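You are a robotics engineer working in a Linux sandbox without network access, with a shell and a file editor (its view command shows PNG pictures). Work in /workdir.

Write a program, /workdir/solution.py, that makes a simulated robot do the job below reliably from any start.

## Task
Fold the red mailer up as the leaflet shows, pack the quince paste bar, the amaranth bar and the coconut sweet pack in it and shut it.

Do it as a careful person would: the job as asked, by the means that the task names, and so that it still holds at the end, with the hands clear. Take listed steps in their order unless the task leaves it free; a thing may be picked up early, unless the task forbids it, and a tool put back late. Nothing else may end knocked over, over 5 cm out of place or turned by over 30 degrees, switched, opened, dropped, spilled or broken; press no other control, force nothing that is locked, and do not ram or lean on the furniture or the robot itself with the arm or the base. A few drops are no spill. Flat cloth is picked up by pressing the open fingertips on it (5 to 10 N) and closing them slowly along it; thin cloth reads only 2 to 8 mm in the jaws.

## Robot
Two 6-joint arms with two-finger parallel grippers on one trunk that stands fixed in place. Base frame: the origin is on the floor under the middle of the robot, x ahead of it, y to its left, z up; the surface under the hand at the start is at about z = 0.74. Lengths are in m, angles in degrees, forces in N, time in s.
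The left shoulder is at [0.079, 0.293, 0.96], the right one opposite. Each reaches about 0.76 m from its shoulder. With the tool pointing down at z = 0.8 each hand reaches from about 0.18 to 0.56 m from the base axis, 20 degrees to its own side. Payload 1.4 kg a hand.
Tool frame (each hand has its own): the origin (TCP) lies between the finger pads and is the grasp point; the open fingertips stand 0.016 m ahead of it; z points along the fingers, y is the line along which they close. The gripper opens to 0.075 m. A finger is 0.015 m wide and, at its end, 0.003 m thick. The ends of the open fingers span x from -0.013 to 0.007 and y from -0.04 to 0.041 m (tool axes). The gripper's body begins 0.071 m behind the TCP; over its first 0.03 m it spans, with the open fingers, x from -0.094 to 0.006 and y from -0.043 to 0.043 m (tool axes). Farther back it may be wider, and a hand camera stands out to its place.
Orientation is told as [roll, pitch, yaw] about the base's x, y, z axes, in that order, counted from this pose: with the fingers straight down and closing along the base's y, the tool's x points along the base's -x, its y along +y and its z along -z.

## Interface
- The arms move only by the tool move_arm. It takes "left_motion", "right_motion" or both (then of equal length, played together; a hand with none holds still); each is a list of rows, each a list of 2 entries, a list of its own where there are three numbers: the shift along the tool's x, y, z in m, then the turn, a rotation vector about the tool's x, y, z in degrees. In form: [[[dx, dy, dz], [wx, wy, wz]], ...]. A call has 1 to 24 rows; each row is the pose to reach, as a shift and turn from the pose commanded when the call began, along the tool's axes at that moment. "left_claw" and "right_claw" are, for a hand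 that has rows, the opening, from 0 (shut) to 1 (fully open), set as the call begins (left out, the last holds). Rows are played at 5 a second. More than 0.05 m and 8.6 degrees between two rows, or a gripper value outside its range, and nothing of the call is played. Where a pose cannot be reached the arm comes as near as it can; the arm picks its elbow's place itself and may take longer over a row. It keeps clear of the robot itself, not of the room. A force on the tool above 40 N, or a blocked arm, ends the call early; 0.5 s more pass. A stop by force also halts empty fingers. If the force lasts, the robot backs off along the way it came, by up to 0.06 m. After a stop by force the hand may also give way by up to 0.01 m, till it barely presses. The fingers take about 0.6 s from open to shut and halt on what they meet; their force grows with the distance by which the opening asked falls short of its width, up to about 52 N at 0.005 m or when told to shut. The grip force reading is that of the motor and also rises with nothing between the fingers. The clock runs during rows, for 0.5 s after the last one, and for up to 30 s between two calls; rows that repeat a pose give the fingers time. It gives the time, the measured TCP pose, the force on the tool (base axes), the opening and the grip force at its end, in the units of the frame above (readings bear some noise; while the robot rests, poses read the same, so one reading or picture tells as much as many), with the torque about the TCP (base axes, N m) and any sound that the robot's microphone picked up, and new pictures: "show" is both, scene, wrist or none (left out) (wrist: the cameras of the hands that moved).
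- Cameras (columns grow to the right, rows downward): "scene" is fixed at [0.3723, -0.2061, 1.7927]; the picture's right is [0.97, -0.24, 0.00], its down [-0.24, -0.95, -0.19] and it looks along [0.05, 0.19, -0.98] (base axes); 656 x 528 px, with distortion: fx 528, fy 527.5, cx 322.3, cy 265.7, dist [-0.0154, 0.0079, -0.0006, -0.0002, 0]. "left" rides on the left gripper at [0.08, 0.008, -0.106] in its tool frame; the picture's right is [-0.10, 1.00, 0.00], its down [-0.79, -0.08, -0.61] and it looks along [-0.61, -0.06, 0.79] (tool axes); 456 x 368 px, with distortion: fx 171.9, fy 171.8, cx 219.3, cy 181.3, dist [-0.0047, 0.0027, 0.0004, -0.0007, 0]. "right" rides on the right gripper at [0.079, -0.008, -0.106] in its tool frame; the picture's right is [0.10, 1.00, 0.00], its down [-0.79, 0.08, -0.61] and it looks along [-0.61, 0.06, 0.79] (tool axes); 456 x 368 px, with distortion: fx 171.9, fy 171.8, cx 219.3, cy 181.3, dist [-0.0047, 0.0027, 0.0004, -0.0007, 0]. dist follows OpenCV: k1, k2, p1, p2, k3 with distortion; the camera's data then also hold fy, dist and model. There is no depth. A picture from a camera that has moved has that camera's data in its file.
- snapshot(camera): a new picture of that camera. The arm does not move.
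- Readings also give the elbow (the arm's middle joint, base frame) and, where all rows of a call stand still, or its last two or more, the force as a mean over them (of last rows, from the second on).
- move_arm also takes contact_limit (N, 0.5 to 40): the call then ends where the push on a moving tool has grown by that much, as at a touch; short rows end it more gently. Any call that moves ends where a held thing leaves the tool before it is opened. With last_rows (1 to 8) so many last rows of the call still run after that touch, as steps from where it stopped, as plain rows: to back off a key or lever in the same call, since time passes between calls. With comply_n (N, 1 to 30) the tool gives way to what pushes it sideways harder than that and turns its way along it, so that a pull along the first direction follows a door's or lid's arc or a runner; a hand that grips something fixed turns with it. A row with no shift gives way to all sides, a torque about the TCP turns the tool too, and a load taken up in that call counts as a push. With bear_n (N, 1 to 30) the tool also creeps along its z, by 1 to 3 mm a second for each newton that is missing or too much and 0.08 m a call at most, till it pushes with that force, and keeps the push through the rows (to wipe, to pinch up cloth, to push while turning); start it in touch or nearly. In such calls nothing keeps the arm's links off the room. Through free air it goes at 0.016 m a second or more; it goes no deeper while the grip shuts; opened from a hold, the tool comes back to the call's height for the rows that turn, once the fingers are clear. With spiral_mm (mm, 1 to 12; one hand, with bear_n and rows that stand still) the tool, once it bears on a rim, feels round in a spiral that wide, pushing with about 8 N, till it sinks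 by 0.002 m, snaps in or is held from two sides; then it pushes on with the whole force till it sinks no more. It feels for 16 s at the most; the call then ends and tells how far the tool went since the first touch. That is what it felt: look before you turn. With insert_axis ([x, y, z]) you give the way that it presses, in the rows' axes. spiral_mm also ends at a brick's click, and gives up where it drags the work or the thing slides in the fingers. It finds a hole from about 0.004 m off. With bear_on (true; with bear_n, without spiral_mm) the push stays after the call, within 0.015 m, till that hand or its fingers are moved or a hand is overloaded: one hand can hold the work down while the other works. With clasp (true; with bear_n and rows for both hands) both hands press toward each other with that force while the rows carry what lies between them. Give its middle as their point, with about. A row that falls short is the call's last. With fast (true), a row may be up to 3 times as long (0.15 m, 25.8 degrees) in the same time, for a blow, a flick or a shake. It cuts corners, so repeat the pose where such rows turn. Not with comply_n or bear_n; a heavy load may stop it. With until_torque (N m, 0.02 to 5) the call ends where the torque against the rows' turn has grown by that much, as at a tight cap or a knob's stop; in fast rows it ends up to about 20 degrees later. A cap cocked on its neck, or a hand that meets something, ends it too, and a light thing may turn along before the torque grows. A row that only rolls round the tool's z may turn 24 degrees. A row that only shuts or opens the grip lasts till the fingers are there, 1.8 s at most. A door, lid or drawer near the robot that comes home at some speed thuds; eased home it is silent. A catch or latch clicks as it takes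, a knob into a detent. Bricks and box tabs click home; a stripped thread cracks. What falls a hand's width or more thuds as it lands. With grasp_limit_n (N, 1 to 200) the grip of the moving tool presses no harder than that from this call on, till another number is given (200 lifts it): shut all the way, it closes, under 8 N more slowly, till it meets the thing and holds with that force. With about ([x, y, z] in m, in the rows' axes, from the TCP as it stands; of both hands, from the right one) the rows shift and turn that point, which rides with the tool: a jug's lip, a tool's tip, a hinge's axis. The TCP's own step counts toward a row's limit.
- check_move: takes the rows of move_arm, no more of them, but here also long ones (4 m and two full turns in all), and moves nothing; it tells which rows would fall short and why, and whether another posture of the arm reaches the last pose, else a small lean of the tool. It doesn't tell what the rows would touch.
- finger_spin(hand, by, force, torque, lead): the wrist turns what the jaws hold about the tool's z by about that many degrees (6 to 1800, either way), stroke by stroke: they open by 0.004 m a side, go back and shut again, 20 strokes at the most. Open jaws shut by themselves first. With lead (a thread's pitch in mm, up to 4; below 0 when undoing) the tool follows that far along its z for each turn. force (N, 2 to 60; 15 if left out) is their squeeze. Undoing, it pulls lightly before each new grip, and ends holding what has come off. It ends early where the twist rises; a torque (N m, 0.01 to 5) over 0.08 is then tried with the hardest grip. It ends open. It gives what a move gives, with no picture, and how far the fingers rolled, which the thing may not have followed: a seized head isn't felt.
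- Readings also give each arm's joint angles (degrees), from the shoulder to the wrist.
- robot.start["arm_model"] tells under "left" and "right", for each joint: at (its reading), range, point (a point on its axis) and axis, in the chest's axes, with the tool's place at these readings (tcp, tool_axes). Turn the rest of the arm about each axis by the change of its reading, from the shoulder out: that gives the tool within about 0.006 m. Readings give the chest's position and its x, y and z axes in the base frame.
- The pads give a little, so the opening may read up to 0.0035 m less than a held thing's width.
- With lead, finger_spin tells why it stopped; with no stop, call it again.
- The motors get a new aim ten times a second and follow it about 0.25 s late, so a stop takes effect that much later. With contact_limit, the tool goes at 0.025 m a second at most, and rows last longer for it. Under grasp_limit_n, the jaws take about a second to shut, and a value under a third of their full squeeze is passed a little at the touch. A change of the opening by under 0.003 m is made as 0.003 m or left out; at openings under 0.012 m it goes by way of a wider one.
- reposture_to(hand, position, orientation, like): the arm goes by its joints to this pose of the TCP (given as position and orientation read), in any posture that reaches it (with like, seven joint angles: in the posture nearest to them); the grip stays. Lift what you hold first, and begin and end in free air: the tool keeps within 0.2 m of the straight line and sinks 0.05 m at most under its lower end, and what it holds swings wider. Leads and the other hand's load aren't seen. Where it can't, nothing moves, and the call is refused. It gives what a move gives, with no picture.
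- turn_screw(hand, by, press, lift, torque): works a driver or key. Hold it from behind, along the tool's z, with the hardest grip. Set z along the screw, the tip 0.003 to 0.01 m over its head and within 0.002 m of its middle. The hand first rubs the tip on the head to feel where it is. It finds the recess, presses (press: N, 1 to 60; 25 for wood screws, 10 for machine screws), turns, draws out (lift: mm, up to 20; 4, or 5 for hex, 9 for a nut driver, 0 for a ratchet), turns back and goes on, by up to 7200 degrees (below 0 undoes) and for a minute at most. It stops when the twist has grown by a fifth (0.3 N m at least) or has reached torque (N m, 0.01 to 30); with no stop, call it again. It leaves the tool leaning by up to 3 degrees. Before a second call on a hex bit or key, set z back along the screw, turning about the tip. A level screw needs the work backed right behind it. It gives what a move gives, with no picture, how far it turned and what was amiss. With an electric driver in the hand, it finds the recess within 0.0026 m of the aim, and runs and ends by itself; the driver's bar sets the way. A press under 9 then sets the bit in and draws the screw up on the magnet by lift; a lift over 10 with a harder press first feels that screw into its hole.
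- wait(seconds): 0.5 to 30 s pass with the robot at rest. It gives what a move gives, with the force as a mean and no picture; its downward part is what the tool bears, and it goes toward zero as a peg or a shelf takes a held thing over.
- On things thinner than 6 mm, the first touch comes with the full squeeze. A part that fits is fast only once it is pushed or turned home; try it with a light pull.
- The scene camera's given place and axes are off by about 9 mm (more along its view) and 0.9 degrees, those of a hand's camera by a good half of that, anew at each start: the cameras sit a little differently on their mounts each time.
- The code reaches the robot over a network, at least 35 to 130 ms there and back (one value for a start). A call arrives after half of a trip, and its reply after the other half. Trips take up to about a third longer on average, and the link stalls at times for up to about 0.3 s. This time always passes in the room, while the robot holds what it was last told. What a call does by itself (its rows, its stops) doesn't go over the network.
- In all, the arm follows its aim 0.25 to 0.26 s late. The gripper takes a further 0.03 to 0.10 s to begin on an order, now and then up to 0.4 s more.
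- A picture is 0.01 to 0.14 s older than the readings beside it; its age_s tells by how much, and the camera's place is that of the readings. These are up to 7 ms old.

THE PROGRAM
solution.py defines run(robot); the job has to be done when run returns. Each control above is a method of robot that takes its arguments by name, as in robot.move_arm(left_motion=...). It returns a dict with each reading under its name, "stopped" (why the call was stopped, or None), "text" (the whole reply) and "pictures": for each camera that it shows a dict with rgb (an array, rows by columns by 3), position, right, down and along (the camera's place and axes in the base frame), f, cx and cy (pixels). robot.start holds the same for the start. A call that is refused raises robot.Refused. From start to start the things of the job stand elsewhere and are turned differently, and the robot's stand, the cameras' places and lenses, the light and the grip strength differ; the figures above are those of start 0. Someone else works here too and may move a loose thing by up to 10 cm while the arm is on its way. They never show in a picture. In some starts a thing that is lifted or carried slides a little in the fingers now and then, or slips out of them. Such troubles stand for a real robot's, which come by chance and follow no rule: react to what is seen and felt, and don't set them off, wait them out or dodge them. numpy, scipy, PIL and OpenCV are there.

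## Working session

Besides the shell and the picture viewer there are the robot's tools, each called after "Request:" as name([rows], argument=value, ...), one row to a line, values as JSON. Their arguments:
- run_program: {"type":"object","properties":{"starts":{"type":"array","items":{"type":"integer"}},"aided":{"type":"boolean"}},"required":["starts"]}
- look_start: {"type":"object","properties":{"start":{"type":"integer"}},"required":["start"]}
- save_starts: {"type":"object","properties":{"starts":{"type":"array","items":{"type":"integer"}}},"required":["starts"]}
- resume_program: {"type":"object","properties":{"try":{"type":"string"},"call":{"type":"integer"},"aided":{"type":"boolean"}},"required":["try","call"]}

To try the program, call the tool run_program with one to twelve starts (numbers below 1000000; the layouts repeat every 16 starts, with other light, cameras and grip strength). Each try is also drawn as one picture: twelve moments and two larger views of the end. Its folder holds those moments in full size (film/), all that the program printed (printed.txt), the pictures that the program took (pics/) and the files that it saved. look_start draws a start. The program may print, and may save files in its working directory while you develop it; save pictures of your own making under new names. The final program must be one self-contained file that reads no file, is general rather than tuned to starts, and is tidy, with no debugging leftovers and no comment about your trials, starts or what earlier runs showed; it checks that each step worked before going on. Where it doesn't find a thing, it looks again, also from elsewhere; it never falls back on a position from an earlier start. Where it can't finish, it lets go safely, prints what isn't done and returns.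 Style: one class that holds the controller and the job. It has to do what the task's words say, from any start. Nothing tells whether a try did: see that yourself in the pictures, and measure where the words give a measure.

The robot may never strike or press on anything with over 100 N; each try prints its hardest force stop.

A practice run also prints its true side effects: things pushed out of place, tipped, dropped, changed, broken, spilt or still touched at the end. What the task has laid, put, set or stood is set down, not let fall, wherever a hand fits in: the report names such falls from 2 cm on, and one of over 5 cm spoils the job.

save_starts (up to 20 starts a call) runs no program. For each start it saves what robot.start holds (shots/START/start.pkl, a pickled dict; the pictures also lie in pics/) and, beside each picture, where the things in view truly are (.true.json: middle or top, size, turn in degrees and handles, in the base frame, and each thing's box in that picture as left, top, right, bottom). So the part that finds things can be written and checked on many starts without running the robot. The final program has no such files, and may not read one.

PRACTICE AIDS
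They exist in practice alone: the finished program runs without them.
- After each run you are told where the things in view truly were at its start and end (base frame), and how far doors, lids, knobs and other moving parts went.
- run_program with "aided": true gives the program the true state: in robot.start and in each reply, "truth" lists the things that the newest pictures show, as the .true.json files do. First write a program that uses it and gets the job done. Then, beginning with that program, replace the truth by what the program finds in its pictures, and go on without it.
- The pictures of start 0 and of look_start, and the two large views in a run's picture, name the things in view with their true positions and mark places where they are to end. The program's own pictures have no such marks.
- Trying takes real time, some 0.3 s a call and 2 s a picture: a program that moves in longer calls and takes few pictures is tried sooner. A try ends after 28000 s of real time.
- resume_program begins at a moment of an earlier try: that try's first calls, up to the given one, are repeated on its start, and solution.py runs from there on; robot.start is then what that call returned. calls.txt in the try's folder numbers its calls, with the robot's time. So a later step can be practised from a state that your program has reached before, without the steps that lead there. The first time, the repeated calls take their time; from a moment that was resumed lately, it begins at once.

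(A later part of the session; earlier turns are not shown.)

```bash
cd /workdir; cat dev/core.py dev/control.py
```

```text
import contextlib
import itertools
import math
import re
import numpy as np
import cv2
from scipy.spatial.transform import Rotation

HANDS = ('left', 'right')
CAMERAS = ('scene', *HANDS)
SIDE = {'left': -1, 'right': 1}
TABLE = 740.
DOWN = np.diag([-1., 1., -1.])
MIRROR = np.diag([1., -1., 1.])
LOW = np.array([-148., -88, 2, -88, 2, -118])
HIGH = np.array([173., 118, 175, 88, 178, 118])
TIP = np.array([0, 0, 13.])
UP = np.array([0, 0, 1.])


def rot(axis, deg):
    c, s = math.cos(math.radians(deg)), math.sin(math.radians(deg))
    return np.array({'x': [[1, 0, 0], [0, c, -s], [0, s, c]], 'y': [[c, 0, s], [0, 1, 0], [-s, 0, c]],
                     'z': [[c, -s, 0], [s, c, 0], [0, 0, 1]]}[axis])


def spin(vector):
    return cv2.Rodrigues(np.radians(np.array(vector, float)))[0]


def unspin(R):
    return np.degrees(cv2.Rodrigues(np.array(R))[0].ravel())


def wrap(deg):
    return (deg + 180) % 360 - 180


def heading(deg):
    return rot('z', deg)[:, 0]


def tool(yaw, tilt=0., toward=0.):
    """Tool axes: camera side facing `yaw`, then the fingers swung from straight down by `tilt` toward `toward`."""
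    return rot('z', toward) @ rot('y', -tilt) @ rot('z', yaw + 180 - toward) @ DOWN


def forward(hand, q):
    """Place of the fingertips' middle (z from the table) and the tool's axes."""
    turn = rot('z', q[0])
    pitch = turn @ rot('y', q[1] + q[2] + q[3] - 180)
    R = pitch @ rot('x', 90 - q[4]) @ rot('z', -q[5]) @ DOWN
    p = ([60, -300, 960 - TABLE] + turn @ ([20, 0, 0] + rot('y', q[1]) @ [0, 0, 264] + rot('y', q[1] + q[2] - 90) @ [245, 0, 60])
         + pitch @ [0, 0, -74] + R @ [44, 0, 179.3])
    return (MIRROR @ p, MIRROR @ R @ MIRROR) if hand == 'left' else (p, R)


def inverse(hand, p, R):
    """Joint angles for a pose, and the room left to the nearest limit (degrees; below 0: out of reach)."""
    if hand == 'left':
        p, R = MIRROR @ p, MIRROR @ R @ MIRROR
    w = p - R @ [44, 0, 179.3] - [60, -300, 960 - TABLE]
    q1 = math.degrees(math.atan2(w[1], w[0]))
    M = rot('z', -q1) @ R @ DOWN
    pitch = math.atan2(M[0, 2], M[2, 2])
    r, z = math.hypot(w[0], w[1]) - 20 + 74 * math.sin(pitch), w[2] + 74 * math.cos(pitch)
    upper, fore, span = 264, math.hypot(245, 60), math.hypot(r, z)
    bend = math.acos(min(1, max(-1, (span ** 2 - upper ** 2 - fore ** 2) / (2 * upper * fore))))
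    q2 = math.degrees(math.atan2(r, z) - math.atan2(fore * math.sin(bend), upper + fore * math.cos(bend)))
    q3 = math.degrees(bend + math.atan2(60, 245))
    q = np.array([q1, q2, q3, math.degrees(pitch) + 180 - q2 - q3, 90 + math.degrees(math.asin(min(1, max(-1, M[1, 2])))),
                  -math.degrees(math.atan2(M[1, 0], M[1, 1]))])
    return q, min((q - LOW).min(), (HIGH - q).min(), (upper + fore - 6 - span) / 2)


def bearing(hand, p):
    """Direction and distance from the hand's shoulder to a point."""
    x, y = p[0] - 60, p[1] + 300 * SIDE[hand]
    return math.degrees(math.atan2(y, x)), math.hypot(x, y)


def trunk_gap(p, R):
    """How far the hand's camera, body and wrist stay from the plate that carries the shoulders."""
    bulk = p + np.array([(80, 0, -122), (-60, 0, -115), (-44, 0, -180), (-44, 0, -220)]) @ R.T
    return (np.linalg.norm(bulk - np.clip(bulk, (-300, -400, 120), (150, 400, 190)), axis=1) - (22, 50, 35, 35)).min()


def finger(p, R, side, opening):
    """Pose of the hand whose finger on `side` has its tip's inner edge at p."""
    return np.array(p, float) - R[:, 1] * np.sign(R[:, 1] @ side) * opening / 2, R
from sight import *


class Core:
    def __init__(self, robot):
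        self.robot, self.troubles = robot, (RuntimeError, robot.Refused)
        self.offset = {h: np.zeros(6) for h in HANDS}
        self.stand = {h: np.zeros(3) for h in HANDS}
        self.rig, self.rig_weight, self.touches = np.zeros(36), np.diag(1 / RIG_SLACK), []
        self.gains = dict.fromkeys(CAMERAS, np.ones(3))
        self.box, self.bend = placed(0, 0, 0), dict.fromkeys(NAMES[1:], 0.)
        self.edge, self.station, self.facing, self.bare, self.sweets = 0., 400., -90., None, {}
        self.clicks, self.locked, self.views, self.packed = 0, set(), [], {}
        self.note(robot.start)
        self.sent = {h: self.reading(h) for h in HANDS}

    def note(self, reply):
        if 'left_position' in reply:
            self.state = reply
        self.clicks += sum(line.count('click') for line in reply['text'].splitlines() if line.startswith('heard'))
        return reply

    def reading(self, hand):
        R = Rotation.from_euler('xyz', self.state[hand + '_orientation'], degrees=True).as_matrix() @ DOWN
        return np.array(self.state[hand + '_position']) * 1000 - TABLE * UP + R @ TIP, R

    def opening(self, hand):
        return self.state[hand + '_opening'] * 1000

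    def force(self, hand):
        return np.array(self.state.get(hand + '_mean force', self.state[hand + '_ft_force']))

    def resync(self):
        """Pressing and stops shift the commanded pose. At rest in free air the readings tell where it lies."""
        for hand in HANDS:
            (p, R), (q, S) = self.reading(hand), self.sent[hand]
            if np.linalg.norm(p - q) > 2.5 or np.linalg.norm(unspin(R.T @ S)) > .8:
                self.sent[hand] = p, R

    def corrected(self, hand, pose):
        p, R = forward(hand, inverse(hand, *pose)[0] + self.offset[hand])
        return p + self.stand[hand], R

    def where(self, hand):
        return self.corrected(hand, self.reading(hand))

    def aim(self, hand):
        return self.corrected(hand, self.sent[hand])

    def world(self, p, R):
        return self.box[0] @ p + self.box[1], self.box[0] @ R

    def local(self, p, R):
        return self.box[0].T @ (p - self.box[1]), self.box[0].T @ R

    def joints(self, hand, pose):
        """Joint readings that bring the hand to a true pose, and the room they leave."""
        q, room = inverse(hand, pose[0] - self.stand[hand], pose[1])
        q = q - self.offset[hand]
        stretch = min(room, 0) if (q + self.offset[hand] > LOW).all() and (q + self.offset[hand] < HIGH).all() else 0
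        return q, min((q - LOW).min(), (HIGH - q).min(), q[2] - 26) + stretch

    def solve(self, hand, pose):
        """Joint readings for a pose, with the fingers leaning away from the shoulder where the reach calls for it."""
        p, R = pose
        axis = np.cross(R[:, 2], heading(bearing(hand, p - 180 * R[:, 2])[0]))
        for lean in range(26):
            q, room = self.joints(hand, (p, spin(lean * axis) @ R))
            if room > 1.5:
                return q
        raise RuntimeError(f'the {hand} hand cannot reach {p.round()}')

    def ease(self, rows, stride):
        """Puts in further rows wherever a hand would step farther than a row may."""
        last, eased = {h: inverse(h, *self.sent[h])[0] for h in rows}, {h: [] for h in rows}
        for row in zip(*rows.values()):
            steps = [(forward(h, last[h]), forward(h, q)) for h, q in zip(rows, row)]
            size = max(max(np.linalg.norm(a[0] - b[0]) / 47.5, np.linalg.norm(unspin(a[1].T @ b[1])) / 8.4) for a, b in steps) / stride
            parts = 1 if size <= 1 else math.ceil(size * 1.25)
            for h, q in zip(rows, row):
                eased[h] += [last[h] + (q - last[h]) * (k + 1) / parts for k in range(parts)]
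                last[h] = q
        return eased

    def play(self, rows, claws=None, again=3, **options):
        """Plays rows of joint readings, a list for each moving hand. Tells whether all of them ran."""
        rows = self.ease(rows, 2.9 if options.get('fast') else 1.)
        count = max(map(len, rows.values()))
        for first in range(0, count, 24):
            args, ends = dict(options), {}
            for hand, qs in rows.items():
                p0, R0 = self.sent[hand]
                poses = [forward(hand, q) for q in qs[first:first + 24]]
                args[hand + '_motion'] = [[(R0.T @ (p - R @ TIP - p0 + R0 @ TIP) / 1000).tolist(), unspin(R0.T @ R).tolist()]
                                          for p, R in poses]
                ends[hand] = poses[-1]
                if claws and claws.get(hand) is not None:
                    args[hand + '_claw'] = min(1., claws[hand] / 75)
            reply = self.note(self.robot.move_arm(**args))
            if reply['stopped'] or 'out of reach' in reply['text']:
                waiting = {hand: [inverse(hand, *self.sent[hand])[0]] * count for hand in HANDS}
                self.sent.update({hand: self.reading(hand) for hand in (HANDS if reply['stopped'] else rows)})
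                let_slip = re.search(r'row (\d+)[^\n]*left the tool', reply['text'])
                return bool(let_slip and again) and self.play(
                    {hand: qs[min(count, first + int(let_slip[1])) - 1:] for hand, qs in (waiting | rows).items()}, claws, again - 1, **options)
            self.sent.update(ends)
        return True

    def move(self, paths, step=30., turn=7.5, hold=0, claws=None, **options):
        """Takes each hand along straight lines through its poses (table frame), the hands keeping step."""
        legs = max(map(len, paths.values()))
        paths = {h: [self.aim(h)] + (list(P) + list(P[-1:]) * legs)[:legs] for h, P in paths.items()}
        rows = {h: [] for h in paths}
        for i in range(legs):
            turns = {h: unspin(P[i + 1][1] @ P[i][1].T) for h, P in paths.items()}
            n = max(1, math.ceil(max(max(np.linalg.norm(P[i + 1][0] - P[i][0]) / step, np.linalg.norm(turns[h]) / turn)
                                     for h, P in paths.items()) - 1e-3))
            for h, P in paths.items():
                for k in np.arange(1, n + 1) / n:
                    rows[h].append(self.solve(h, (P[i][0] + k * (P[i + 1][0] - P[i][0]), spin(k * turns[h]) @ P[i][1])))
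        return self.play({h: qs + qs[-1:] * hold for h, qs in rows.items()}, claws, **options)

    def both(self, paths, **options):
        """Moves hands together through poses given in the box's frame."""
        paths = {h: [self.world(np.array(p, float), R) for p, R in P] for h, P in paths.items()}
        if not self.move(paths, **options):
            self.insist({h: P[-1] for h, P in paths.items()})

    def insist(self, goals):
        for hand, (p, _) in goals.items():
            if np.linalg.norm(self.where(hand)[0] - p) > 25:
                raise RuntimeError(f'the {hand} hand was stopped on its way')

    def go(self, hand, *poses, claw=None, **options):
        self.both({hand: poses}, claws={hand: claw}, **options)

    def grip(self, hand, width, limit=200, hold=2):
        return self.move({hand: [self.aim(hand)]}, hold=hold, claws={hand: width}, grasp_limit_n=limit)

    def shift(self, hand, by, **options):
        p, R = self.aim(hand)
        return self.move({hand: [(p + by, R)]}, **options)

    def swing(self, goals, claws=None, hold=0):
        """Takes hands to poses (table frame) by their joints, through free air."""
        ends = {h: (inverse(h, *self.sent[h])[0], self.solve(h, pose)) for h, pose in goals.items()}
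        for n in range(1, 80):
            rows = {h: [a + (b - a) * k / n for k in range(n + 1)] for h, (a, b) in ends.items()}
            poses = [[forward(h, q) for q in qs] for h, qs in rows.items()]
            if all(np.linalg.norm(a[0] - b[0]) < 70 and np.linalg.norm(unspin(a[1].T @ b[1])) < 15
                   for P in poses for a, b in zip(P, P[1:])):
                break
        if not self.play({h: qs[1:] + qs[-1:] * hold for h, qs in rows.items()}, claws, fast=True, grasp_limit_n=200):
            self.insist(goals)

    def reach(self, goals, claws):
        self.swing({h: self.world(np.array(p, float), R) for h, (p, R) in goals.items()}, claws)

    def dwell(self, seconds):
        self.note(self.robot.wait(seconds=seconds))
```

```bash
cd /workdir; cat dev/eyes.py dev/aid.py; cat dev/rep.py
```

```text
from control import *

CENTROID = np.array([0, 55., 0])
MIDDLE = np.array([400., 0, 0])
TOUR = (((270, -360, 190), 70), ((240, -130, 300), 70), ((250, -220, 190), -40), ((500, -200, 200), -10))


class Eyes(Core):
    def view(self, camera):
        view = make_view(self.note(self.robot.snapshot(camera=camera))['pictures'][camera], self.gains[camera])
        view.update(camera=camera, joints=camera in HANDS and inverse(camera, *self.reading(camera))[0])
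        view['R'], view['t'] = camera_pose(self.rig, view)
        self.gains[camera] = view['gain']
        return view

    def peer(self, eye, target, twist=0., cameras=CAMERAS):
        """Opens the hands, takes the right one's camera to `eye` and the left one's opposite, and gives the pictures."""
        poses = {h: glance(np.multiply(eye, (1, SIDE[h], 1)), target[h] if isinstance(target, dict) else target, twist * SIDE[h])
                 for h in HANDS}
        self.swing(poses, dict.fromkeys(HANDS, 75), hold=2)
        self.resync()
        return [self.view(camera) for camera in cameras]

    def rest(self, cameras=CAMERAS):
        return self.peer((235, -365, 245), MIDDLE + 50 * UP, cameras=cameras)

    def peer_aside(self, x=430):
        return self.peer((260, -330, 290), {h: (x, -SIDE[h] * 400, 0) for h in HANDS})

    def adjust(self, views=()):
        """Fits the errors of the arms and the cameras, and the flat blank's pose, to pictures of it and to touches.
        Tells whether most of the pictures agree."""
        def misfit(x):
            Rb, tb = placed(*x[36:])
            out = [self.rig_weight @ (x[:36] - self.rig), (x[36:] - figures(self.box)) / 100]
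            for view, R, t, weight in seen:
                Rc, tc = camera_pose(x[:36], view)
                out.append(weight @ np.r_[Rb @ t + tb - tc, unspin(Rb @ R @ Rc.T)])
            for hand, q, opening, height in self.touches:
                p, R = true_pose(x, hand, q)
                out.append([p[2] - np.abs(R[2, :2]) @ (6.5, 3 + opening / 2) - height])
            return np.concatenate(out)
        x = np.r_[self.rig, figures(self.box)]
        for reaches in ((16, 12, 9, 6, 4, 3, 2.5), (6, 4, 3, 2.5, 2.5)):
            box, seen = placed(*x[36:]), []
            for view in views:
                view['R'], view['t'] = camera_pose(x[:36], view)
                if reaches[0] > 6:
                    aim_view(view, outlines(self.bend, box))
                fit = fit_model([view], self.bend, box, [0] * 6, {}, [[25, 25, 25, 5, 5, 5]], reaches)
                if fit['found'].sum() > 30 and fit['found'].mean() > .6:
                    spread = fit['spread'][6:, 6:] * .2 + np.diag([.3] * 3 + [.01] * 3) * (view['camera'] != 'scene')
                    seen.append((view, box[0].T @ view['R'], box[0].T @ (view['t'] - box[1]), np.linalg.inv(np.linalg.cholesky(spread))))
            result = least_squares(misfit, x, loss='soft_l1', f_scale=1.5, x_scale=np.r_[RIG_SLACK, 5, 5, 1], ftol=1e-4, max_nfev=25)
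            x = result.x
        errors = np.linalg.norm(result.fun[39:39 + 6 * len(seen)].reshape(-1, 6), axis=1);self.dbg=(errors,result.fun[39+6*len(seen):])
        agreed = (errors < 8).sum() >= .7 * len(views)
        if agreed:
            self.rig, self.box, self.touches = x[:36], placed(*x[36:]), []
            self.rig_weight = np.linalg.inv(np.linalg.cholesky(np.linalg.inv(result.jac.T @ result.jac)[:36, :36]))
            for hand in HANDS:
                self.offset[hand], self.stand[hand] = arm_errors(self.rig, hand)[:2]
        for view in views:
            view['R'], view['t'] = camera_pose(self.rig, view)
        return agreed

    def touched(self, hand, height):
        """Notes that a fingertip now rests on something this high."""
        self.touches.append((hand, inverse(hand, *self.reading(hand))[0], self.opening(hand), height))

    def centroid(self):
        return self.box[0] @ CENTROID + self.box[1]

    def calibrate(self):
        """Finds the flat blank and looks at it from all round, to learn where the hands and cameras truly are."""
        for _ in range(3):
            views = self.rest()
            self.box = placed(*find_blank(views)[0])
            for eye, twist in TOUR:
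                views += self.peer(eye, (self.centroid() + MIDDLE) / 2, twist, HANDS)
            if self.adjust(views):
                return views
        raise RuntimeError('the flat mailer was not found')

    def spot(self, views, name, near=None):
        """Notes where the pictures show a sweet on the table, near a place if one is given. Tells whether they do."""
        area = (CELL_X > self.edge) & (CELL_X < self.edge + 470)
        if near is not None:
            area &= np.hypot(CELL_X - near[0], CELL_Y - near[1]) < 130
        self.sweets[name] = find_sweet(views, name, area)
        return self.sweets[name] is not None

    def seek(self, name):
        """Looks round the table for a sweet."""
        for look in (self.peer_aside, self.rest, lambda: self.peer((400, -200, 260), MIDDLE + (150, 0, 0)), lambda: self.peer_aside(300)):
            if self.spot(look(), name):
                return
        raise RuntimeError(f'the {name} was not found')

    def boxed(self, name):
        """Where the last pictures show a sweet in the box, as (u, v, its turn from lying along v), or None."""
        x, y, yaw = figures(self.box)
        found = find_sweet([through_opening(view, self.bend, self.box) for view in self.views], name,
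                           np.hypot(CELL_X - x, CELL_Y - y) < 85, boxed=True)
        return None if found is None else (*self.local(found * (1, 1, 0), np.eye(3))[0][:2], wrap(2 * (found[2] - yaw - 90)) / 2)

    def look(self, **expected):
        """Finds the box's pose and the angles of its creases, of which those named may have been turned as given."""
        self.views = self.peer((330, -305, 110), self.box[1] + 60 * UP, cameras=HANDS) if expected.get('lid', 0) > 60 else []
        self.views += self.rest() + self.peer((260, -120, 360), MIDDLE + 50 * UP, 90, HANDS)
        self.rest(())
        if not self.judge(self.views, expected):
            raise RuntimeError('the mailer was not recognised')

    def judge(self, views, expected):
        """Fits the model to pictures from several first guesses and keeps the best fit. Tells whether it is a good one."""
        expected = {name: angle for name, angle in expected.items() if name not in self.locked}
        slacks = {name: 10 if name in expected else 4 for name, angle in self.bend.items()
                  if (abs(angle) > 3 or name in expected) and name not in self.locked}
        free = [name for name in expected if not any(part in name for part in ('top', 'inner'))]
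        hoped = dict(self.bend, **expected)

        def fitted(angles, box):
            fit = fit_model([dict(view) for view in views], angles, box, [10, 10, 0, 0, 0, 4], slacks, [[.7] * 3 + [.15] * 3] * len(views))
            return dict(fit, score=silhouette(views, fit['angles'], fit['box']) + 4 * fit['support'])
        fits = [fitted(hoped, self.box)] + [fitted(*rough_fit(views, angles, self.box, free)) for angles in (hoped, self.bend)]
        best = max(fits, key=lambda fit: fit['score']);self.fits=fits
        if best['found'].mean() < .7:
            x, y, yaw = figures(self.box)
            places = [placed(x + dx, y + dy, yaw + turn) for dx in range(-120, 121, 30) for dy in range(-120, 121, 30) for turn in (-30, 0, 30)]
            for angles in (hoped, self.bend):
                fits.append(fitted(*rough_fit(views, angles, max(places, key=lambda box: silhouette(views, angles, box)), free)))
            best = max(fits, key=lambda fit: fit['score'])
        self.fit=best
        if best['found'].mean() < .55:
            return False
        self.bend, self.box = best['angles'], best['box']
        return True
"""dev helper: logging against the truth, checkpoints"""
from job import *
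import geo,pickle,os,glob,time
from bot2 import SHORT
from bot3 import PIV
np.set_printoptions(precision=1,suppress=True,linewidth=200)
LONGN={'F':'front','B':'back','L':'lid','T':'tuck'}
for h in HANDS:
    for k,n in (('fe','front ear'),('be','back ear'),('o','outer'),('t','top'),('i','inner'),('w','wing')): LONGN[h[0]+k]=h+' '+n
SHORTN={v:k for k,v in LONGN.items()}
def longA(A): return {LONGN[k]:a for k,a in A.items()}
def draw(view,frames,sc=2,reach=3):
    im=cv2.resize(np.clip(view['image']*1.3,0,255).astype(np.uint8)[...,::-1],None,fx=sc,fy=sc,interpolation=cv2.INTER_CUBIC)
    P,panel,n,off,sky=match_edges(view,frames,reach)
    for a,o,k in zip(project(view,P),off,sky): cv2.circle(im,tuple(np.clip((a+.5)*sc-.5,-9e3,9e3).round().astype(int)),1,((0,255,0) if k else (255,255,0)) if abs(o)<1.5 else (255,0,255),-1)
    return im
def stream(fn):
    with open(fn,'rb') as f:
        while f.peek(1): yield pickle.load(f)
KEEP=('offset','stand','rig','rig_weight','touches','gains','box','bend','edge','station','bare','sweets','sent','truth','gauge','facing','locked','packed')
class Dev(Job):
    facing=-90.;truth=None;locked=set();views=();gauge=np.zeros(3);loud=();keys=None;cheat=False;frames=None
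    def __init__(s,robot):
        s.n=int(os.getcwd().split('start')[-1]);s.base=0
        if robot.start['t']>0:
            s.packed={};s.robot=robot;s.troubles=(RuntimeError,robot.Refused);s.clicks=0;s.note(robot.start);now=np.r_[s.state['left_position'],s.state['right_position']];best=(9e9,)
            for fn in sorted(glob.glob(f'/workdir/runs/*start{s.n}/ckpt.pkl')):
                for t,x,c,d in stream(fn):
                    e=np.abs(x-now).max()*1000+abs(s.state['t']-t)
                    if e<=best[0]: best=(e,c,d)
            new=s.truth;vars(s).update(best[2]);s.truth.update(new);s.calls=s.moved=best[1];print('resumed',round(best[0],1),best[1])
        else: Job.__init__(s,robot)
    def mark(s,tag):
        with open('ckpt.pkl','ab') as f: pickle.dump((s.state['t'],np.r_[s.state['left_position'],s.state['right_position']],s.moved,{k:getattr(s,k) for k in KEEP if hasattr(s,k)}),f)
        print(f"== {tag} @{s.moved} t={s.state['t']:.0f}")
    def note(s,r):
        if s.truth is None: s.truth={};s.calls=-1;s.ims=[];s.now={};s.pend=[]
        s.calls+=1
        new={t['name'].replace('red mailer ',''):t for t in r.get('truth') or []};s.truth.update(new)
        s.now=new if 'left_position' in r else {**s.now,**new}
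        if 'left_position' in r: s.moved=s.calls
        for l in r['text'].split('\n'):
            if not l.startswith(('left_','right_','chest','t:','taken','left joints','right joints','stops so','pictures')) and l.strip() and 'rows ran' not in l: print('   >#',s.calls,l[:130])
        for c,p in (r.get('pictures') or {}).items(): s.raw=p
        return super().note(r)
    def play(s,rows,*a,**k):
        want={h:qs[-1] for h,qs in rows.items()};ok=super().play(rows,*a,**k)
        import traceback;st=[f for f in traceback.extract_stack() if f.filename.endswith(('job.py','eyes.py'))]
        l=f"  {s.calls} {st[-1].name if st else ''}:{st[-1].lineno if st else ''} "+' '.join(f"{h[0]} e{(s.box[0].T@(s.reading(h)[0]-forward(h,q)[0])).round().astype(int)} dq{(inverse(h,*s.reading(h))[0]-q).round(1)} F{(s.box[0].T@s.force(h)).round().astype(int)}" for h,q in want.items())
        with open('moves.txt','a') as f: f.write(l+'\n')
        if 'moves' in (() if s.loud is True else s.loud): print(l)
        return ok
    def resync(s):
        o=dict(s.sent);super().resync()
        for h in HANDS:
            if o[h] is not s.sent[h]: open('moves.txt','a').write(f"resync {h} {(s.sent[h][0]-o[h][0]).round(1)}\n")
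    def view(s,camera):
        v=super().view(camera)
        with open('views.pkl','ab') as f: pickle.dump(dict(id=s.calls,cam=camera,pic=s.raw,joints=v['joints'],gain=s.gains[camera],rig=s.rig,A=longA(s.A()),box=s.true_box(),sweets={n:s.truth.get(n) for n in SWEETS}),f)
        v['id']=s.calls;return v
    def A(s): return {k:0. for k in SHORT.values()}|{SHORT[n]:t['now'] for n,t in s.truth.items() if n in SHORT}
    def true_box(s):
        A=s.A();T=geo.frames(A);X=[];Y=[]
        for n,t in s.now.items():
            if SHORT.get(n) in PIV:
                k=SHORT[n];R,tt=T[geo.PAN[k][0]];X.append(R@[*PIV[k],1.5]+tt);Y.append(t['pivot'])
            elif n=='red mailer': X.append([0,0,1.5]);Y.append(t['centre'])
        if len(X)<4: return s.box
        X=np.array(X);Y=np.array(Y)*1000-[0,0,739.7]
        U,_,V=np.linalg.svd((Y-Y.mean(0)).T@(X-X.mean(0)));R=U@np.diag([1,1,np.linalg.det(U@V)])@V
        return R,Y.mean(0)-R@X.mean(0)
    def adjust(s,views=()):
        t0=time.process_time();ok=super().adjust(views);d=np.array(figures(s.box))-figures(s.true_box());d[2]=wrap(d[2])
        if ok: s.gauge=d
        print('adjust',ok,len(s.dbg[0]),'/',len(views),'worst',np.sort(s.dbg[0])[-2:],'touch',s.dbg[1],'gauge',d,'%.0fs'%(time.process_time()-t0));return ok
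    def box_error(s):
        d=np.array(figures(s.box))-figures(s.true_box())-s.gauge;d[2]=wrap(d[2]);return d
    def compare(s,what):
        if not s.truth: return
        if what=='flat': print('flat',np.array(figures(s.box)).round(),'err',s.box_error().round());return
        t=s.truth.get(what);e=s.sweets.get(what)
        if t is None or e is None: print(what[:3],e,'truth',t and t['centre']);return
        d=np.array(e)-[*(np.array(t['centre'][:2])*1000),t['yaw']+90]-s.gauge;d[2]=wrap(2*d[2])/2
        if np.abs(d).max()>5 or 'sweets' in s.loud: print(what[:3],np.round(e),'err',d.round())
    def judge(s,views,expected):
        with open('looks.pkl','ab') as f: pickle.dump(dict(ids=[v['id'] for v in views],bend=s.bend,box=s.box,expected=expected,gauge=s.gauge,locked=set(s.locked)),f)
        t0=time.process_time();ok=super().judge(views,expected);fit=s.fit
        if not s.truth: print('look',' '.join(f"{SHORTN[k]}={s.bend[k]:.0f}" for k in expected),np.array(figures(s.box)).round());return ok
        A=longA(s.A());d=s.box_error()
        print('look',' '.join(f"{SHORTN[k]}={a:.0f}"+(f"({s.bend[k]:.0f})" if abs(s.bend[k]-a)>2.5 else '') for k,a in A.items() if k in expected or abs(s.bend[k]-a)>6),
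              np.array(figures(s.true_box())).round(),'err',d.round(),'%.2f %.0fs'%(fit['found'].mean(),time.process_time()-t0))
        if s.cheat and (np.abs(d).max()>5 or any(abs(s.bend[k]-a)>12 for k,a in A.items() if k not in s.locked)): print('CHEAT');s.bend=A;s.box=placed(*(figures(s.true_box())+s.gauge));ok=True
        return ok
    def achieve(s,what,done,step,*a,**k):
        def marked(): s.mark(what);step()
        return super().achieve(what,done,marked,*a,**k)
    def steps(s,first='prepare',last='close'):
        L=['prepare','make_walls','make_ears','make_sides','fill','make_lid','close']
        try:
            for n in L[L.index(first):L.index(last)+1]: getattr(s,n)()
        except RuntimeError as e: print('FAILED',e)
        s.mark('end')
    def angles(s,keys=None):
        o=' '.join(f"{k}={a:.0f}" for k,a in sorted(s.A().items()) if (k in keys if keys else abs(a)>0.9))
        R,t=s.true_box();t,R=s.local(t+[*s.gauge[:2],0],rot('z',s.gauge[2])@R);w=unspin(R)
        return o+f" |{t[0]:.0f},{t[1]:.0f},{t[2]:.0f} r{w[0]:.0f},{w[1]:.0f},{w[2]:.0f}"
    def show(s,h,tag=''):
        p,R=s.local(*s.where(h));a=s.local(*s.aim(h))[0];F=s.box[0].T@s.force(h)
        l=f"#{s.calls} {tag} {h[0]}({p[0]:.0f},{p[1]:.0f},{p[2]:.0f}) e({p[0]-a[0]:.0f},{p[1]-a[1]:.0f},{p[2]-a[2]:.0f}) F({F[0]:.0f},{F[1]:.0f},{F[2]:.0f}) o{s.opening(h):.0f} {s.angles(s.keys)}"
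        with open('show.txt','a') as f: f.write(l+'\n')
        if s.loud is True or tag in s.loud: print(l)
        if s.frames is not None: s.frame(txt=tag,**s.frames)
    def frame(s,txt='',**k):
        hs=[(h,*s.local(*s.where(h)),s.opening(h)) for h in HANDS];t,R=s.local(*s.true_box()[::-1])
        s.ims.append(geo.view(s.A(),hs,box=(R,t),txt=txt,**k));geo.sheet(s.ims,'views.png',4)
    def inside(s):
        o=''
        if not s.truth: return o
        for n in SWEETS:
            t=s.truth[n];R,tt=s.true_box();p=R.T@(np.array(t['centre'])*1000-TABLE*UP-tt);o+=f"{n[:3]} {p[0]:.0f},{p[1]:.0f},{p[2]:.0f} y{wrap(2*(t['yaw']-figures((R,tt))[2]))/2:.0f} t{t['tilt']} | "
        return o

def quiet(robot,first=None,last='close',**k):
    import contextlib,collections,traceback,sys
    with open('log.txt','w',buffering=1) as f,contextlib.redirect_stdout(f):
        try:
            b=Dev(robot);vars(b).update(k)
            if first: b.steps(first,last)
            else: b.work();b.mark('end')
        except Exception: traceback.print_exc(file=f)
    L=open('log.txt').read().split('\n');C=collections.Counter(l[3:].split(' @')[0] for l in L if l.startswith('=='))
    print('retries',{k:n for k,n in C.items() if n>1})
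    for l in L:
        if l.startswith(('While','Stopped','FAILED','The mailer','Traceback','   >#')) and 'click' not in l and 'as was asked' not in l and 'held thing' not in l or 'Error' in l: print(l[:125])
    if b.truth: print(b.angles(('L','T','lw','rw','li','ri')),b.inside())
"""offline replay of looks"""
from aid import *
import sys
def load(run):
    d=sorted(glob.glob(f'/workdir/runs/{run}*'),key=len)[0];V={v['id']:v for v in stream(d+'/views.pkl')}
    return V,(list(stream(d+'/looks.pkl')) if os.path.exists(d+'/looks.pkl') else [])
def mk(l):
    v=make_view(l['pic'],l['gain']);v.update(camera=l['cam'],joints=l['joints'],id=l['id']);v['R'],v['t']=camera_pose(l['rig'],v);return v
class R_(Job):
    def __init__(s): pass
def replay(V,L,pic=None):
    b=R_();b.bend=dict(L['bend']);b.box=L['box'];b.locked=L.get('locked',set());
    if 'locked' not in L:
        for h in HANDS:
            if b.bend[h+' inner']>90: b.locked|={f'{h} {n}' for n in ('outer','top','inner','front ear','back ear')}|{'front','back'}
    views=[mk(V[i]) for i in L['ids']];b.views=views;b.judge(views,L['expected']);fit=b.fit;T=V[L['ids'][-1]]
    d=np.array(figures(b.box))-figures(T['box'])-L['gauge'];d[2]=wrap(d[2])
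    o=f"{L['ids'][0]} "+' '.join(f"{SHORTN[k]}={a:.0f}"+(f"({b.bend[k]:.0f})" if abs(b.bend[k]-a)>2.5 else '') for k,a in T['A'].items() if k in L['expected'] or abs(b.bend[k]-a)>5)+f" err{d.round(1)} {fit['found'].mean():.2f} {[int(f['score']-fit['score']) for f in b.fits]}"
    if pic is not None and 'ri' in [SHORTN[k] for k in b.locked] and T['A']['lid']<0: o+=' '+str([b.boxed(n) and np.round(b.boxed(n)).astype(int).tolist() for n in SWEETS])
    if pic is not None:
        for v in views:
            im=draw(v,panel_frames(b.bend,b.box),3);c=project(v,np.vstack(outlines(b.bend,b.box)));c=(np.median(c,0)*3).astype(int)
            im=np.pad(im,((300,300),(320,320),(0,0)));x,y=np.clip(c,0,np.array(im.shape[1::-1])-(640,600));pic.append(im[y+40:y+560,x:x+640])
    return o,b,fit,T
if __name__=='__main__':
    for run in sys.argv[1].split(','):
        V,LL=load(run);pic=[] if len(sys.argv)>2 else None
        for L in LL:
            if pic is None or L['ids'][0] in eval(sys.argv[2]): print(replay(V,L,pic)[0])
        if pic: geo.sheet(pic,'/tmp/v.png',3)
```

```bash
cd /workdir; cat runs/098_start41/log.txt | cut -c1-170 | grep -v "click" | tail -70; ls runs/098_start41
```

```text
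adjust True 11 / 11 worst [4.3 6. ] touch [] gauge [-0.1  0.5  0. ] 3s
coc [ 374. -208.   40.] err [-5. -4.  1.]
flat [424. 208. -60.] err [-3.  3. -2.]
stroke 19 19 [ -54. -236.    0.] 0
flat [372. -24. -60.] err [-1.  1.  0.]
stroke 9 17 [-2. -4.  0.] 60
flat [356. -20. -48.] err [-1.  2. -2.]
stroke 11 17 [ 21. -17.   0.] 48
flat [360. -40. -28.] err [ 3. -2.  1.]
stroke 13 13 [30. -9.  0.] 28
flat [372. -60. -16.] err [-3.  0. -1.]
stroke 9 9 [17.  7.  0.] 16
flat [400. -68.   0.] err [3. 2. 1.]
adjust True 11 / 11 worst [6.6 7.7] touch [-0.4  2.4  0.5 -0.8  0.7  1.1  0.8  1.6  1.2  0.5] gauge [ 0.   0.5 -0. ] 3s
== start the flaps @100 t=128
look F=10 T=13 [396. -71.  -1.] err [ 1. -0.  0.] 0.95 1s
== raise the back wall @120 t=155
look B=96 L=-14 T=-68(3) lbe=-45 rbe=-45(-49) [396. -69.  -1.] err [ 1. -0. -0.] 0.83 1s
== raise the front wall @142 t=199
look F=78 T=-68(3) [396. -69.  -1.] err [ 1. -0. -0.] 0.80 1s
== set the box straight @160 t=231
look T=-68(3) [388.  -2. -90.] err [2. 0. 0.] 0.80 1s
== fold the right ears in @174 t=253
look T=-68(3) rfe=71 rbe=73 [389.  -2. -90.] err [ 1. -0.  0.] 0.83 1s
== fold the left ears in @192 t=284
look T=-68(3) lfe=73(85) lbe=74 [389.  -2. -90.] err [0. 0. 0.] 0.81 1s
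== lock the right side @210 t=315
look T=-68(3) lfe=73(82) ro=90 rt=82 ri=98 [396.  -2. -90.] err [ 0. -1.  0.] 0.83 1s
== lock the left side @240 t=356
look T=-68(3) lo=90 lt=80 li=99 [400.  -2. -91.] err [ 1. -0.  0.] 0.76 1s
== pack the quince paste bar @273 t=402
look T=-68(3) [400.  -2. -91.] err [ 1. -0.  0.] 0.75 1s
[48.  1. -2.] qui 46,2,13 y-1 t0 | ama -526,61,8 y73 t0 | coc 378,31,10 y-0 t0 | 
== pack the amaranth bar @290 t=431
ama [462. 530.  74.] err [-4.  6.  2.]
look T=-68(3) [400.  -2. -91.] err [ 1. -0.  0.] 0.75 1s
[-51.  -2.   1.] qui 46,2,13 y-1 t0 | ama -51,2,12 y-0 t0 | coc 378,31,9 y-0 t0 | 
== pack the coconut sweet pack @307 t=462
coc [ 420. -380.   -2.] err [-7. -0. -1.]
look T=-68(3) [406.  -6. -90.] err [0. 0. 0.] 0.76 1s
[-12.   3.   4.] qui 53,4,13 y-3 t0 | ama -62,6,12 y1 t0 | coc -13,5,12 y1 t0 | 
== set the box straight @324 t=490
look T=-68(3) [389.  -2. -91.] err [0. 0. 0.] 0.74 1s
== fold the right wing @337 t=509
look T=-64(3) lw=6 rw=-0 [372. -32. -97.] err [ 0. -1.  0.] 0.74 1s
== fold the right wing @352 t=530
look T=-64(3) lw=5(8) rw=-1 [ 358.  -63. -101.] err [-0.  0. -0.] 0.75 1s
== fold the right wing @367 t=551
look T=-66(3) lw=5(9) rw=-0(3) [ 335.  -92. -105.] err [ 3. -1. -0.] 0.69 2s
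Stopped: could not fold the right wing. Not done: fold the wings and the tuck flap; shut the lid.
== end @385 t=578
calls.txt
ckpt.pkl
film
film.png
log.txt
looks.pkl
moves.txt
pics
printed.txt
show.txt
solution.py
views.pkl
```

```bash
cd /workdir; cat runs/098_start39/log.txt | cut -c1-190 | grep -v "click" | head -60; cat dev/sight.py | head -150
```

```text
adjust True 11 / 11 worst [4.7 4.9] touch [] gauge [ 2.2  2.3 -0.4] 3s
coc [ 398. -293.   90.] err [-4. -6. -1.]
coc [ 396. -292.   90.] err [-6. -5. -1.]
flat [408. 128. 124.] err [-1.  1. -0.]
stroke 12 12 [ 56. -97.   0.] 0
flat [496.  24. 128.] err [0. 1. 0.]
stroke 12 17 [-35.  10.   0.] 52
flat [444.  40. 160.] err [-0. -0.  1.]
stroke 9 9 [-17.  12.   0.] 20
flat [404.  48. 180.] err [ 2.  2. -1.]
adjust True 11 / 11 worst [5.9 6.5] touch [-0.5  2.5 -0.2  0.7  1.4  0.3] gauge [ 1.8  2.2 -0.3] 2s
== start the flaps @82 t=101
   ># 87 stopped in row 5 (left hand): the force on the tool passed its limit at 40 N (the readings are from after the stop); the commanded
look F=14 T=0 [ 405.   38. -180.] err [ 0. -0.  0.] 0.94 1s
== start the flaps @102 t=129
look F=14 T=7 [ 404.   38. -180.] err [ 1. -0.  0.] 0.94 1s
== raise the back wall @116 t=148
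look B=96(98) L=-13(-18) lbe=-45(-48) rbe=-45 [ 405.   36. -180.] err [ 2. -1. -0.] 0.94 1s
== raise the front wall @137 t=192
look F=80(83) [ 405.   36. -180.] err [ 2. -1.  0.] 0.87 1s
== set the box straight @155 t=225
look L=-14(-20) [387.   0. -90.] err [ 3. -0.  0.] 0.82 1s
== fold the right ears in @169 t=248
look rfe=73 rbe=74(77) [388.  -1. -90.] err [ 1. -0. -0.] 0.92 1s
== fold the left ears in @187 t=279
look lfe=72 lbe=73(76) [388.   0. -90.] err [ 0. -1. -0.] 0.90 1s
== lock the right side @205 t=311
look ro=90 rt=79 ri=100 [395.  -1. -89.] err [ 1. -1. -0.] 0.88 1s
== lock the left side @238 t=358
   ># 254 stopped in row 2 (left hand): the held thing left the tool; the commanded pose is now the measured one
look lo=90 lt=82 li=98 [402.   1. -89.] err [ 2.  0. -0.] 0.85 1s
== pack the quince paste bar @269 t=403
   ># 272 left hand out of reach, approached as far as the arm can: row 2 (row 2: the arm would meet the robot's body; short by 0.025 m and 
   ># 273 left hand out of reach, approached as far as the arm can: row 1 (row 1: the arm would meet the robot's body; short by 0.008 m and 
look  [402.   1. -89.] err [ 2. -1. -0.] 0.84 1s
== pack the quince paste bar @283 t=421
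   ># 286 left hand out of reach, approached as far as the arm can: row 2 (row 2: the arm would meet the robot's body; short by 0.025 m and 
   ># 287 left hand out of reach, approached as far as the arm can: row 1 (row 1: the arm would meet the robot's body; short by 0.007 m and 
look  [402.   1. -89.] err [ 2. -1. -0.] 0.84 1s
== pack the quince paste bar @297 t=439
   ># 300 left hand out of reach, approached as far as the arm can: row 1 (row 1: the arm would meet the robot's body; short by 0.004 m and 
   ># 301 left hand out of reach, approached as far as the arm can: row 1 (row 1: the arm would meet the robot's body; short by 0.007 m and 
look  [402.   1. -89.] err [ 2. -1. -0.] 0.85 1s
== pack the quince paste bar @311 t=457
   ># 314 left hand out of reach, approached as far as the arm can: row 1 (row 1: the arm would meet the robot's body; short by 0.004 m and 
   ># 315 left hand out of reach, approached as far as the arm can: row 1 (row 1: the arm would meet the robot's body; short by 0.007 m and 
look  [402.   1. -89.] err [ 2. -0. -0.] 0.84 1s
== pack the quince paste bar @325 t=475
qui [262. 492.  49.] err [-3.  3.  5.]
   ># 328 left hand out of reach, approached as far as the arm can: row 2 (row 2: the arm would meet the robot's body; short by 0.024 m and 
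   ># 329 left hand out of reach, approached as far as the arm can: row 1 (row 1: the arm would meet the robot's body; short by 0.007 m and 
look  [402.   1. -89.] err [ 2. -1. -0.] 0.84 1s
Stopped: could not pack the quince paste bar. Not done: pack the sweets; fold the wings and the tuck flap; shut the lid.
== end @342 t=497
from core import *
from scipy.optimize import least_squares
from scipy.spatial.distance import cdist

CARD = 3.
WOOD = np.array([150., 105, 63])
SWEETS = ('quince paste bar', 'amaranth bar', 'coconut sweet pack')
CELL_X, CELL_Y = np.meshgrid(np.arange(0, 900, 4.), np.arange(-700, 700, 4.), indexing='ij')
SWEET_CORNERS = np.array([(x, y, z) for x in (-42.5, 42.5) for y in (-22, 22) for z in (0, 19)])


def both_sides(half):
    return half + [(-u, v) for u, v in half[::-1] if u]


def make_panels():
    """The blank, in mm: u to the right, v toward the lid. name: (parent, point on the crease, its axis, outline)."""
    panels = {
        'base': (None, None, None, both_sides([(98.2, -59), (98.2, 59)])),
        'front': ('base', (0, -59), (-1, 0), both_sides([(0, -107.5), (5, -108.7), (9, -112), (10.3, -117), (94.8, -117), (94.8, -59)])),
        'back': ('base', (0, 59), (1, 0), both_sides([(94.8, 59), (94.8, 116.9)])),
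        'lid': ('back', (0, 116.9), (1, 0), both_sides([(87, 116.9), (87, 231.6)])),
        'tuck': ('lid', (0, 231.6), (1, 0), both_sides([(83, 231.6), (83, 264), (77, 276.5), (63.5, 283)]))}
    ear = [(94.8, 62.5), (146, 62.5), (150, 67), (150, 99.5), (125, 113.5), (94.8, 115.3)]
    for hand, s in SIDE.items():
        for name, parent, outline in (
                ('front ear', 'front', [(u, -v) for u, v in ear[:1] + ear[:0:-1]]),
                ('back ear', 'back', ear),
                ('outer', 'base', [(98.2, -60.5), (156.3, -60.5), (156.3, 60.5), (98.2, 60.5)]),
                ('top', hand + ' outer', [(156.3, -57), (163, -57), (163, 57), (156.3, 57)]),
                ('inner', hand + ' top', [(163, -56.7), (219.5, -53.5), (219.5, 53.5), (163, 56.7)]),
                ('wing', 'lid', [(87, 120), (97, 121), (110, 129.8), (122.3, 144.2), (132, 158.7), (136.3, 172), (136.3, 208), (87, 225)])):
            panels[f'{hand} {name}'] = (parent, (s * outline[0][0], 0), (0, -s), [(s * u, v) for u, v in outline][::s])
    return panels


PANELS = make_panels()
NAMES = list(PANELS)


def panel_frames(angles, box):
    """Where each panel's flat coordinates (u, v, 0 in the middle of the card) lie in the table frame."""
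    frames = {'base': (box[0], box[1] + box[0] @ UP * CARD / 2)}
    for name, (parent, point, axis, _) in list(PANELS.items())[1:]:
        R, c, (Rp, tp) = spin(angles.get(name, 0.) * np.array([*axis, 0.])), np.array([*point, 0.]), frames[parent]
        frames[name] = (Rp @ R, tp + Rp @ (c - R @ c))
    return frames


def survey_blank():
    """A map of the panels (two cells a mm), points along their edges, and which creases carry which panel."""
    chart, rims = np.full((840, 920), -1, np.int8), []
    for k, (_, _, _, outline) in enumerate(PANELS.values()):
        O = np.array(outline, float)
        chart[cv2.fillPoly(np.zeros(chart.shape, np.uint8), [np.int32((O + (230, 125)) * 2)], 1) > 0] = k
        for a, b in zip(O, np.roll(O, -1, 0)):
            length = np.linalg.norm(b - a)
            n, along = max(1, int(length / 6)), (b - a) / length
            rims += [(k, *(a + along * (1.5 + (i + .5) / n * (length - 3))), 0, *along, 0) for i in range(n) if length > 7]
    rims = np.array(rims)
    beyond = np.int32((rims[:, 1:3] + rims[:, [5, 4]] * (1, -1) + (230, 125)) * 2)
    carries = np.eye(len(NAMES), dtype=bool)
    for k, name in enumerate(NAMES[1:], 1):
        carries[:, k] |= carries[:, NAMES.index(PANELS[name][0])]
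    return chart, rims[:, 0].astype(int), rims[:, 1:4], rims[:, 4:], chart[beyond[:, 1], beyond[:, 0]] < 0, carries


CHART, RIM_PANEL, RIM_POINT, RIM_ALONG, RIM_CUT, CARRIES = survey_blank()


def project(view, points):
    X = (points - view['t']) @ view['R']
    z = np.maximum(X[..., 2], 5.)
    x, y = X[..., 0] / z, X[..., 1] / z
    k1, k2, p1, p2, _ = view['dist']
    r2 = np.minimum(x * x + y * y, 4)
    gain = 1 + k1 * r2 + k2 * r2 * r2
    return np.stack([view['f'] * (x * gain + 2 * p1 * x * y + p2 * (r2 + 2 * x * x)) + view['cx'],
                     view['fy'] * (y * gain + p1 * (r2 + 2 * y * y) + 2 * p2 * x * y) + view['cy']], -1)


def sample(image, pixels):
    pixels = np.clip(pixels, -99, 9999).astype(np.float32)
    return cv2.remap(image, pixels[..., 0], pixels[..., 1], cv2.INTER_LINEAR)


def colour_gain(view, before):
    """The factors that give the table top its standard colour in a picture. Where it shows little of it, those from before."""
    cells = top_view(view, view['image'])[(CELL_X > 350) & (CELL_X < 640) & (np.abs(CELL_Y) < 520)]
    r, g, b = cells.T
    wood = cells[(g > .58 * r) & (g < .86 * r) & (g - b > .16 * r) & (b > .2 * r) & (r > 40) & (r < 245)]
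    return np.float32(WOOD / np.median(wood, 0) if len(wood) > 2000 else before)


def is_card(rgb):
    r, g, b = np.moveaxis(rgb, -1, 0)
    return (g < .48 * r) & (g - b < .2 * (r - b)) & (b < g + .04 * r) & (r > 20)


def is_wood(rgb):
    r, g, b = np.moveaxis(rgb, -1, 0)
    return (g > .59 * r) & (g < .82 * r) & (g - b > .19 * r) & (b > .28 * r) & (b < .55 * r) & (r > 25)


def is_robot(rgb):
    return (rgb.max(-1) < 90) & (rgb.min(-1) > .62 * rgb.max(-1)) | (rgb.max(-1) < 20)


def sweet_votes(name, view, boxed):
    """Where a picture has the colour that tells this sweet, and how far each pixel speaks for or against the sweet.
    In the box there is no wood, so there a paler yellow counts too."""
    r, g, b = np.moveaxis(view['image'], -1, 0)
    yellow = (b < (.72 * g if boxed else .24 * r)) & (g > .52 * r) & (g < r) & (r > 45)
    green = (g > 1.2 * r) & (g > 1.2 * b) & (g > 18)
    pink = (b > .96 * g) & (b > .38 * r) & (g < .68 * r) & (r > 60)
    white = (b > .6 * r) & (g > .7 * r) & (g < 1.05 * r) & (r > 75)
    against = -np.float32((np.abs(view['vote']) == 1) | yellow | green | pink)
    if name == 'quince paste bar':
        return yellow, np.where(yellow | (b < .27 * r) & (b < .55 * g) & (r > 25), 1, against)
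    if name == 'amaranth bar':
        return green, np.where((g > r) & (g > 1.1 * b), 1, np.where(white, .15 if boxed else .4, against))
    return pink, np.where(pink | white | (b > .8 * g) & (b > .42 * r) & (r > 75) & (g < r) & (view['vote'] < 1), 1, against)


def unit(vectors):
    return vectors / (np.linalg.norm(vectors, axis=-1, keepdims=True) + 1e-9)


def make_view(picture, gain):
    """A picture in standard colours, with its camera's data and a vote for or against card in each pixel."""
    U, _, V = np.linalg.svd(np.array([picture['right'], picture['down'], picture['along']]).T)
    R, t = U @ V, np.array(picture['position']) * 1000 - TABLE * UP
    view = {'f': picture['f'], 'fy': picture['fy'], 'cx': picture['cx'] - .5, 'cy': picture['cy'] - .5, 'dist': picture['dist'],
            'told': (R, t), 'R': R, 't': t, 'image': cv2.GaussianBlur(picture['rgb'].astype(np.float32), (0, 0), .6)}
    gain = colour_gain(view, gain)
    image = view['image'] * gain
    vote = np.where(is_card(image), 1, np.where(is_wood(image), -1, np.where(is_robot(image), 0, -.4))).astype(np.float32)
    return dict(view, gain=gain, image=image, vote=vote, small=cv2.resize(vote, None, fx=.5, fy=.5, interpolation=cv2.INTER_AREA))


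def first_hit(frames, eye, points):
    """The first panel on the sight line through each point (-1: none), and how far along it lies (1: at the point)."""
    which, depth = np.full(len(points), -1), np.full(len(points), np.inf)
    for k, (R, t) in enumerate(frames.values()):
        o, d = (eye - t) @ R, (points - eye) @ R
        s = -o[2] / (d[:, 2] + 1e-9)
        cell = np.clip((o[:2] + d[:, :2] * s[:, None] + (230, 125)) * 2, 0, (919, 839)).astype(int)
        hit = (CHART[cell[:, 1], cell[:, 0]] == k) & (s > 0) & (s < depth)
        which[hit], depth[hit] = k, s[hit]
    return which, depth
```

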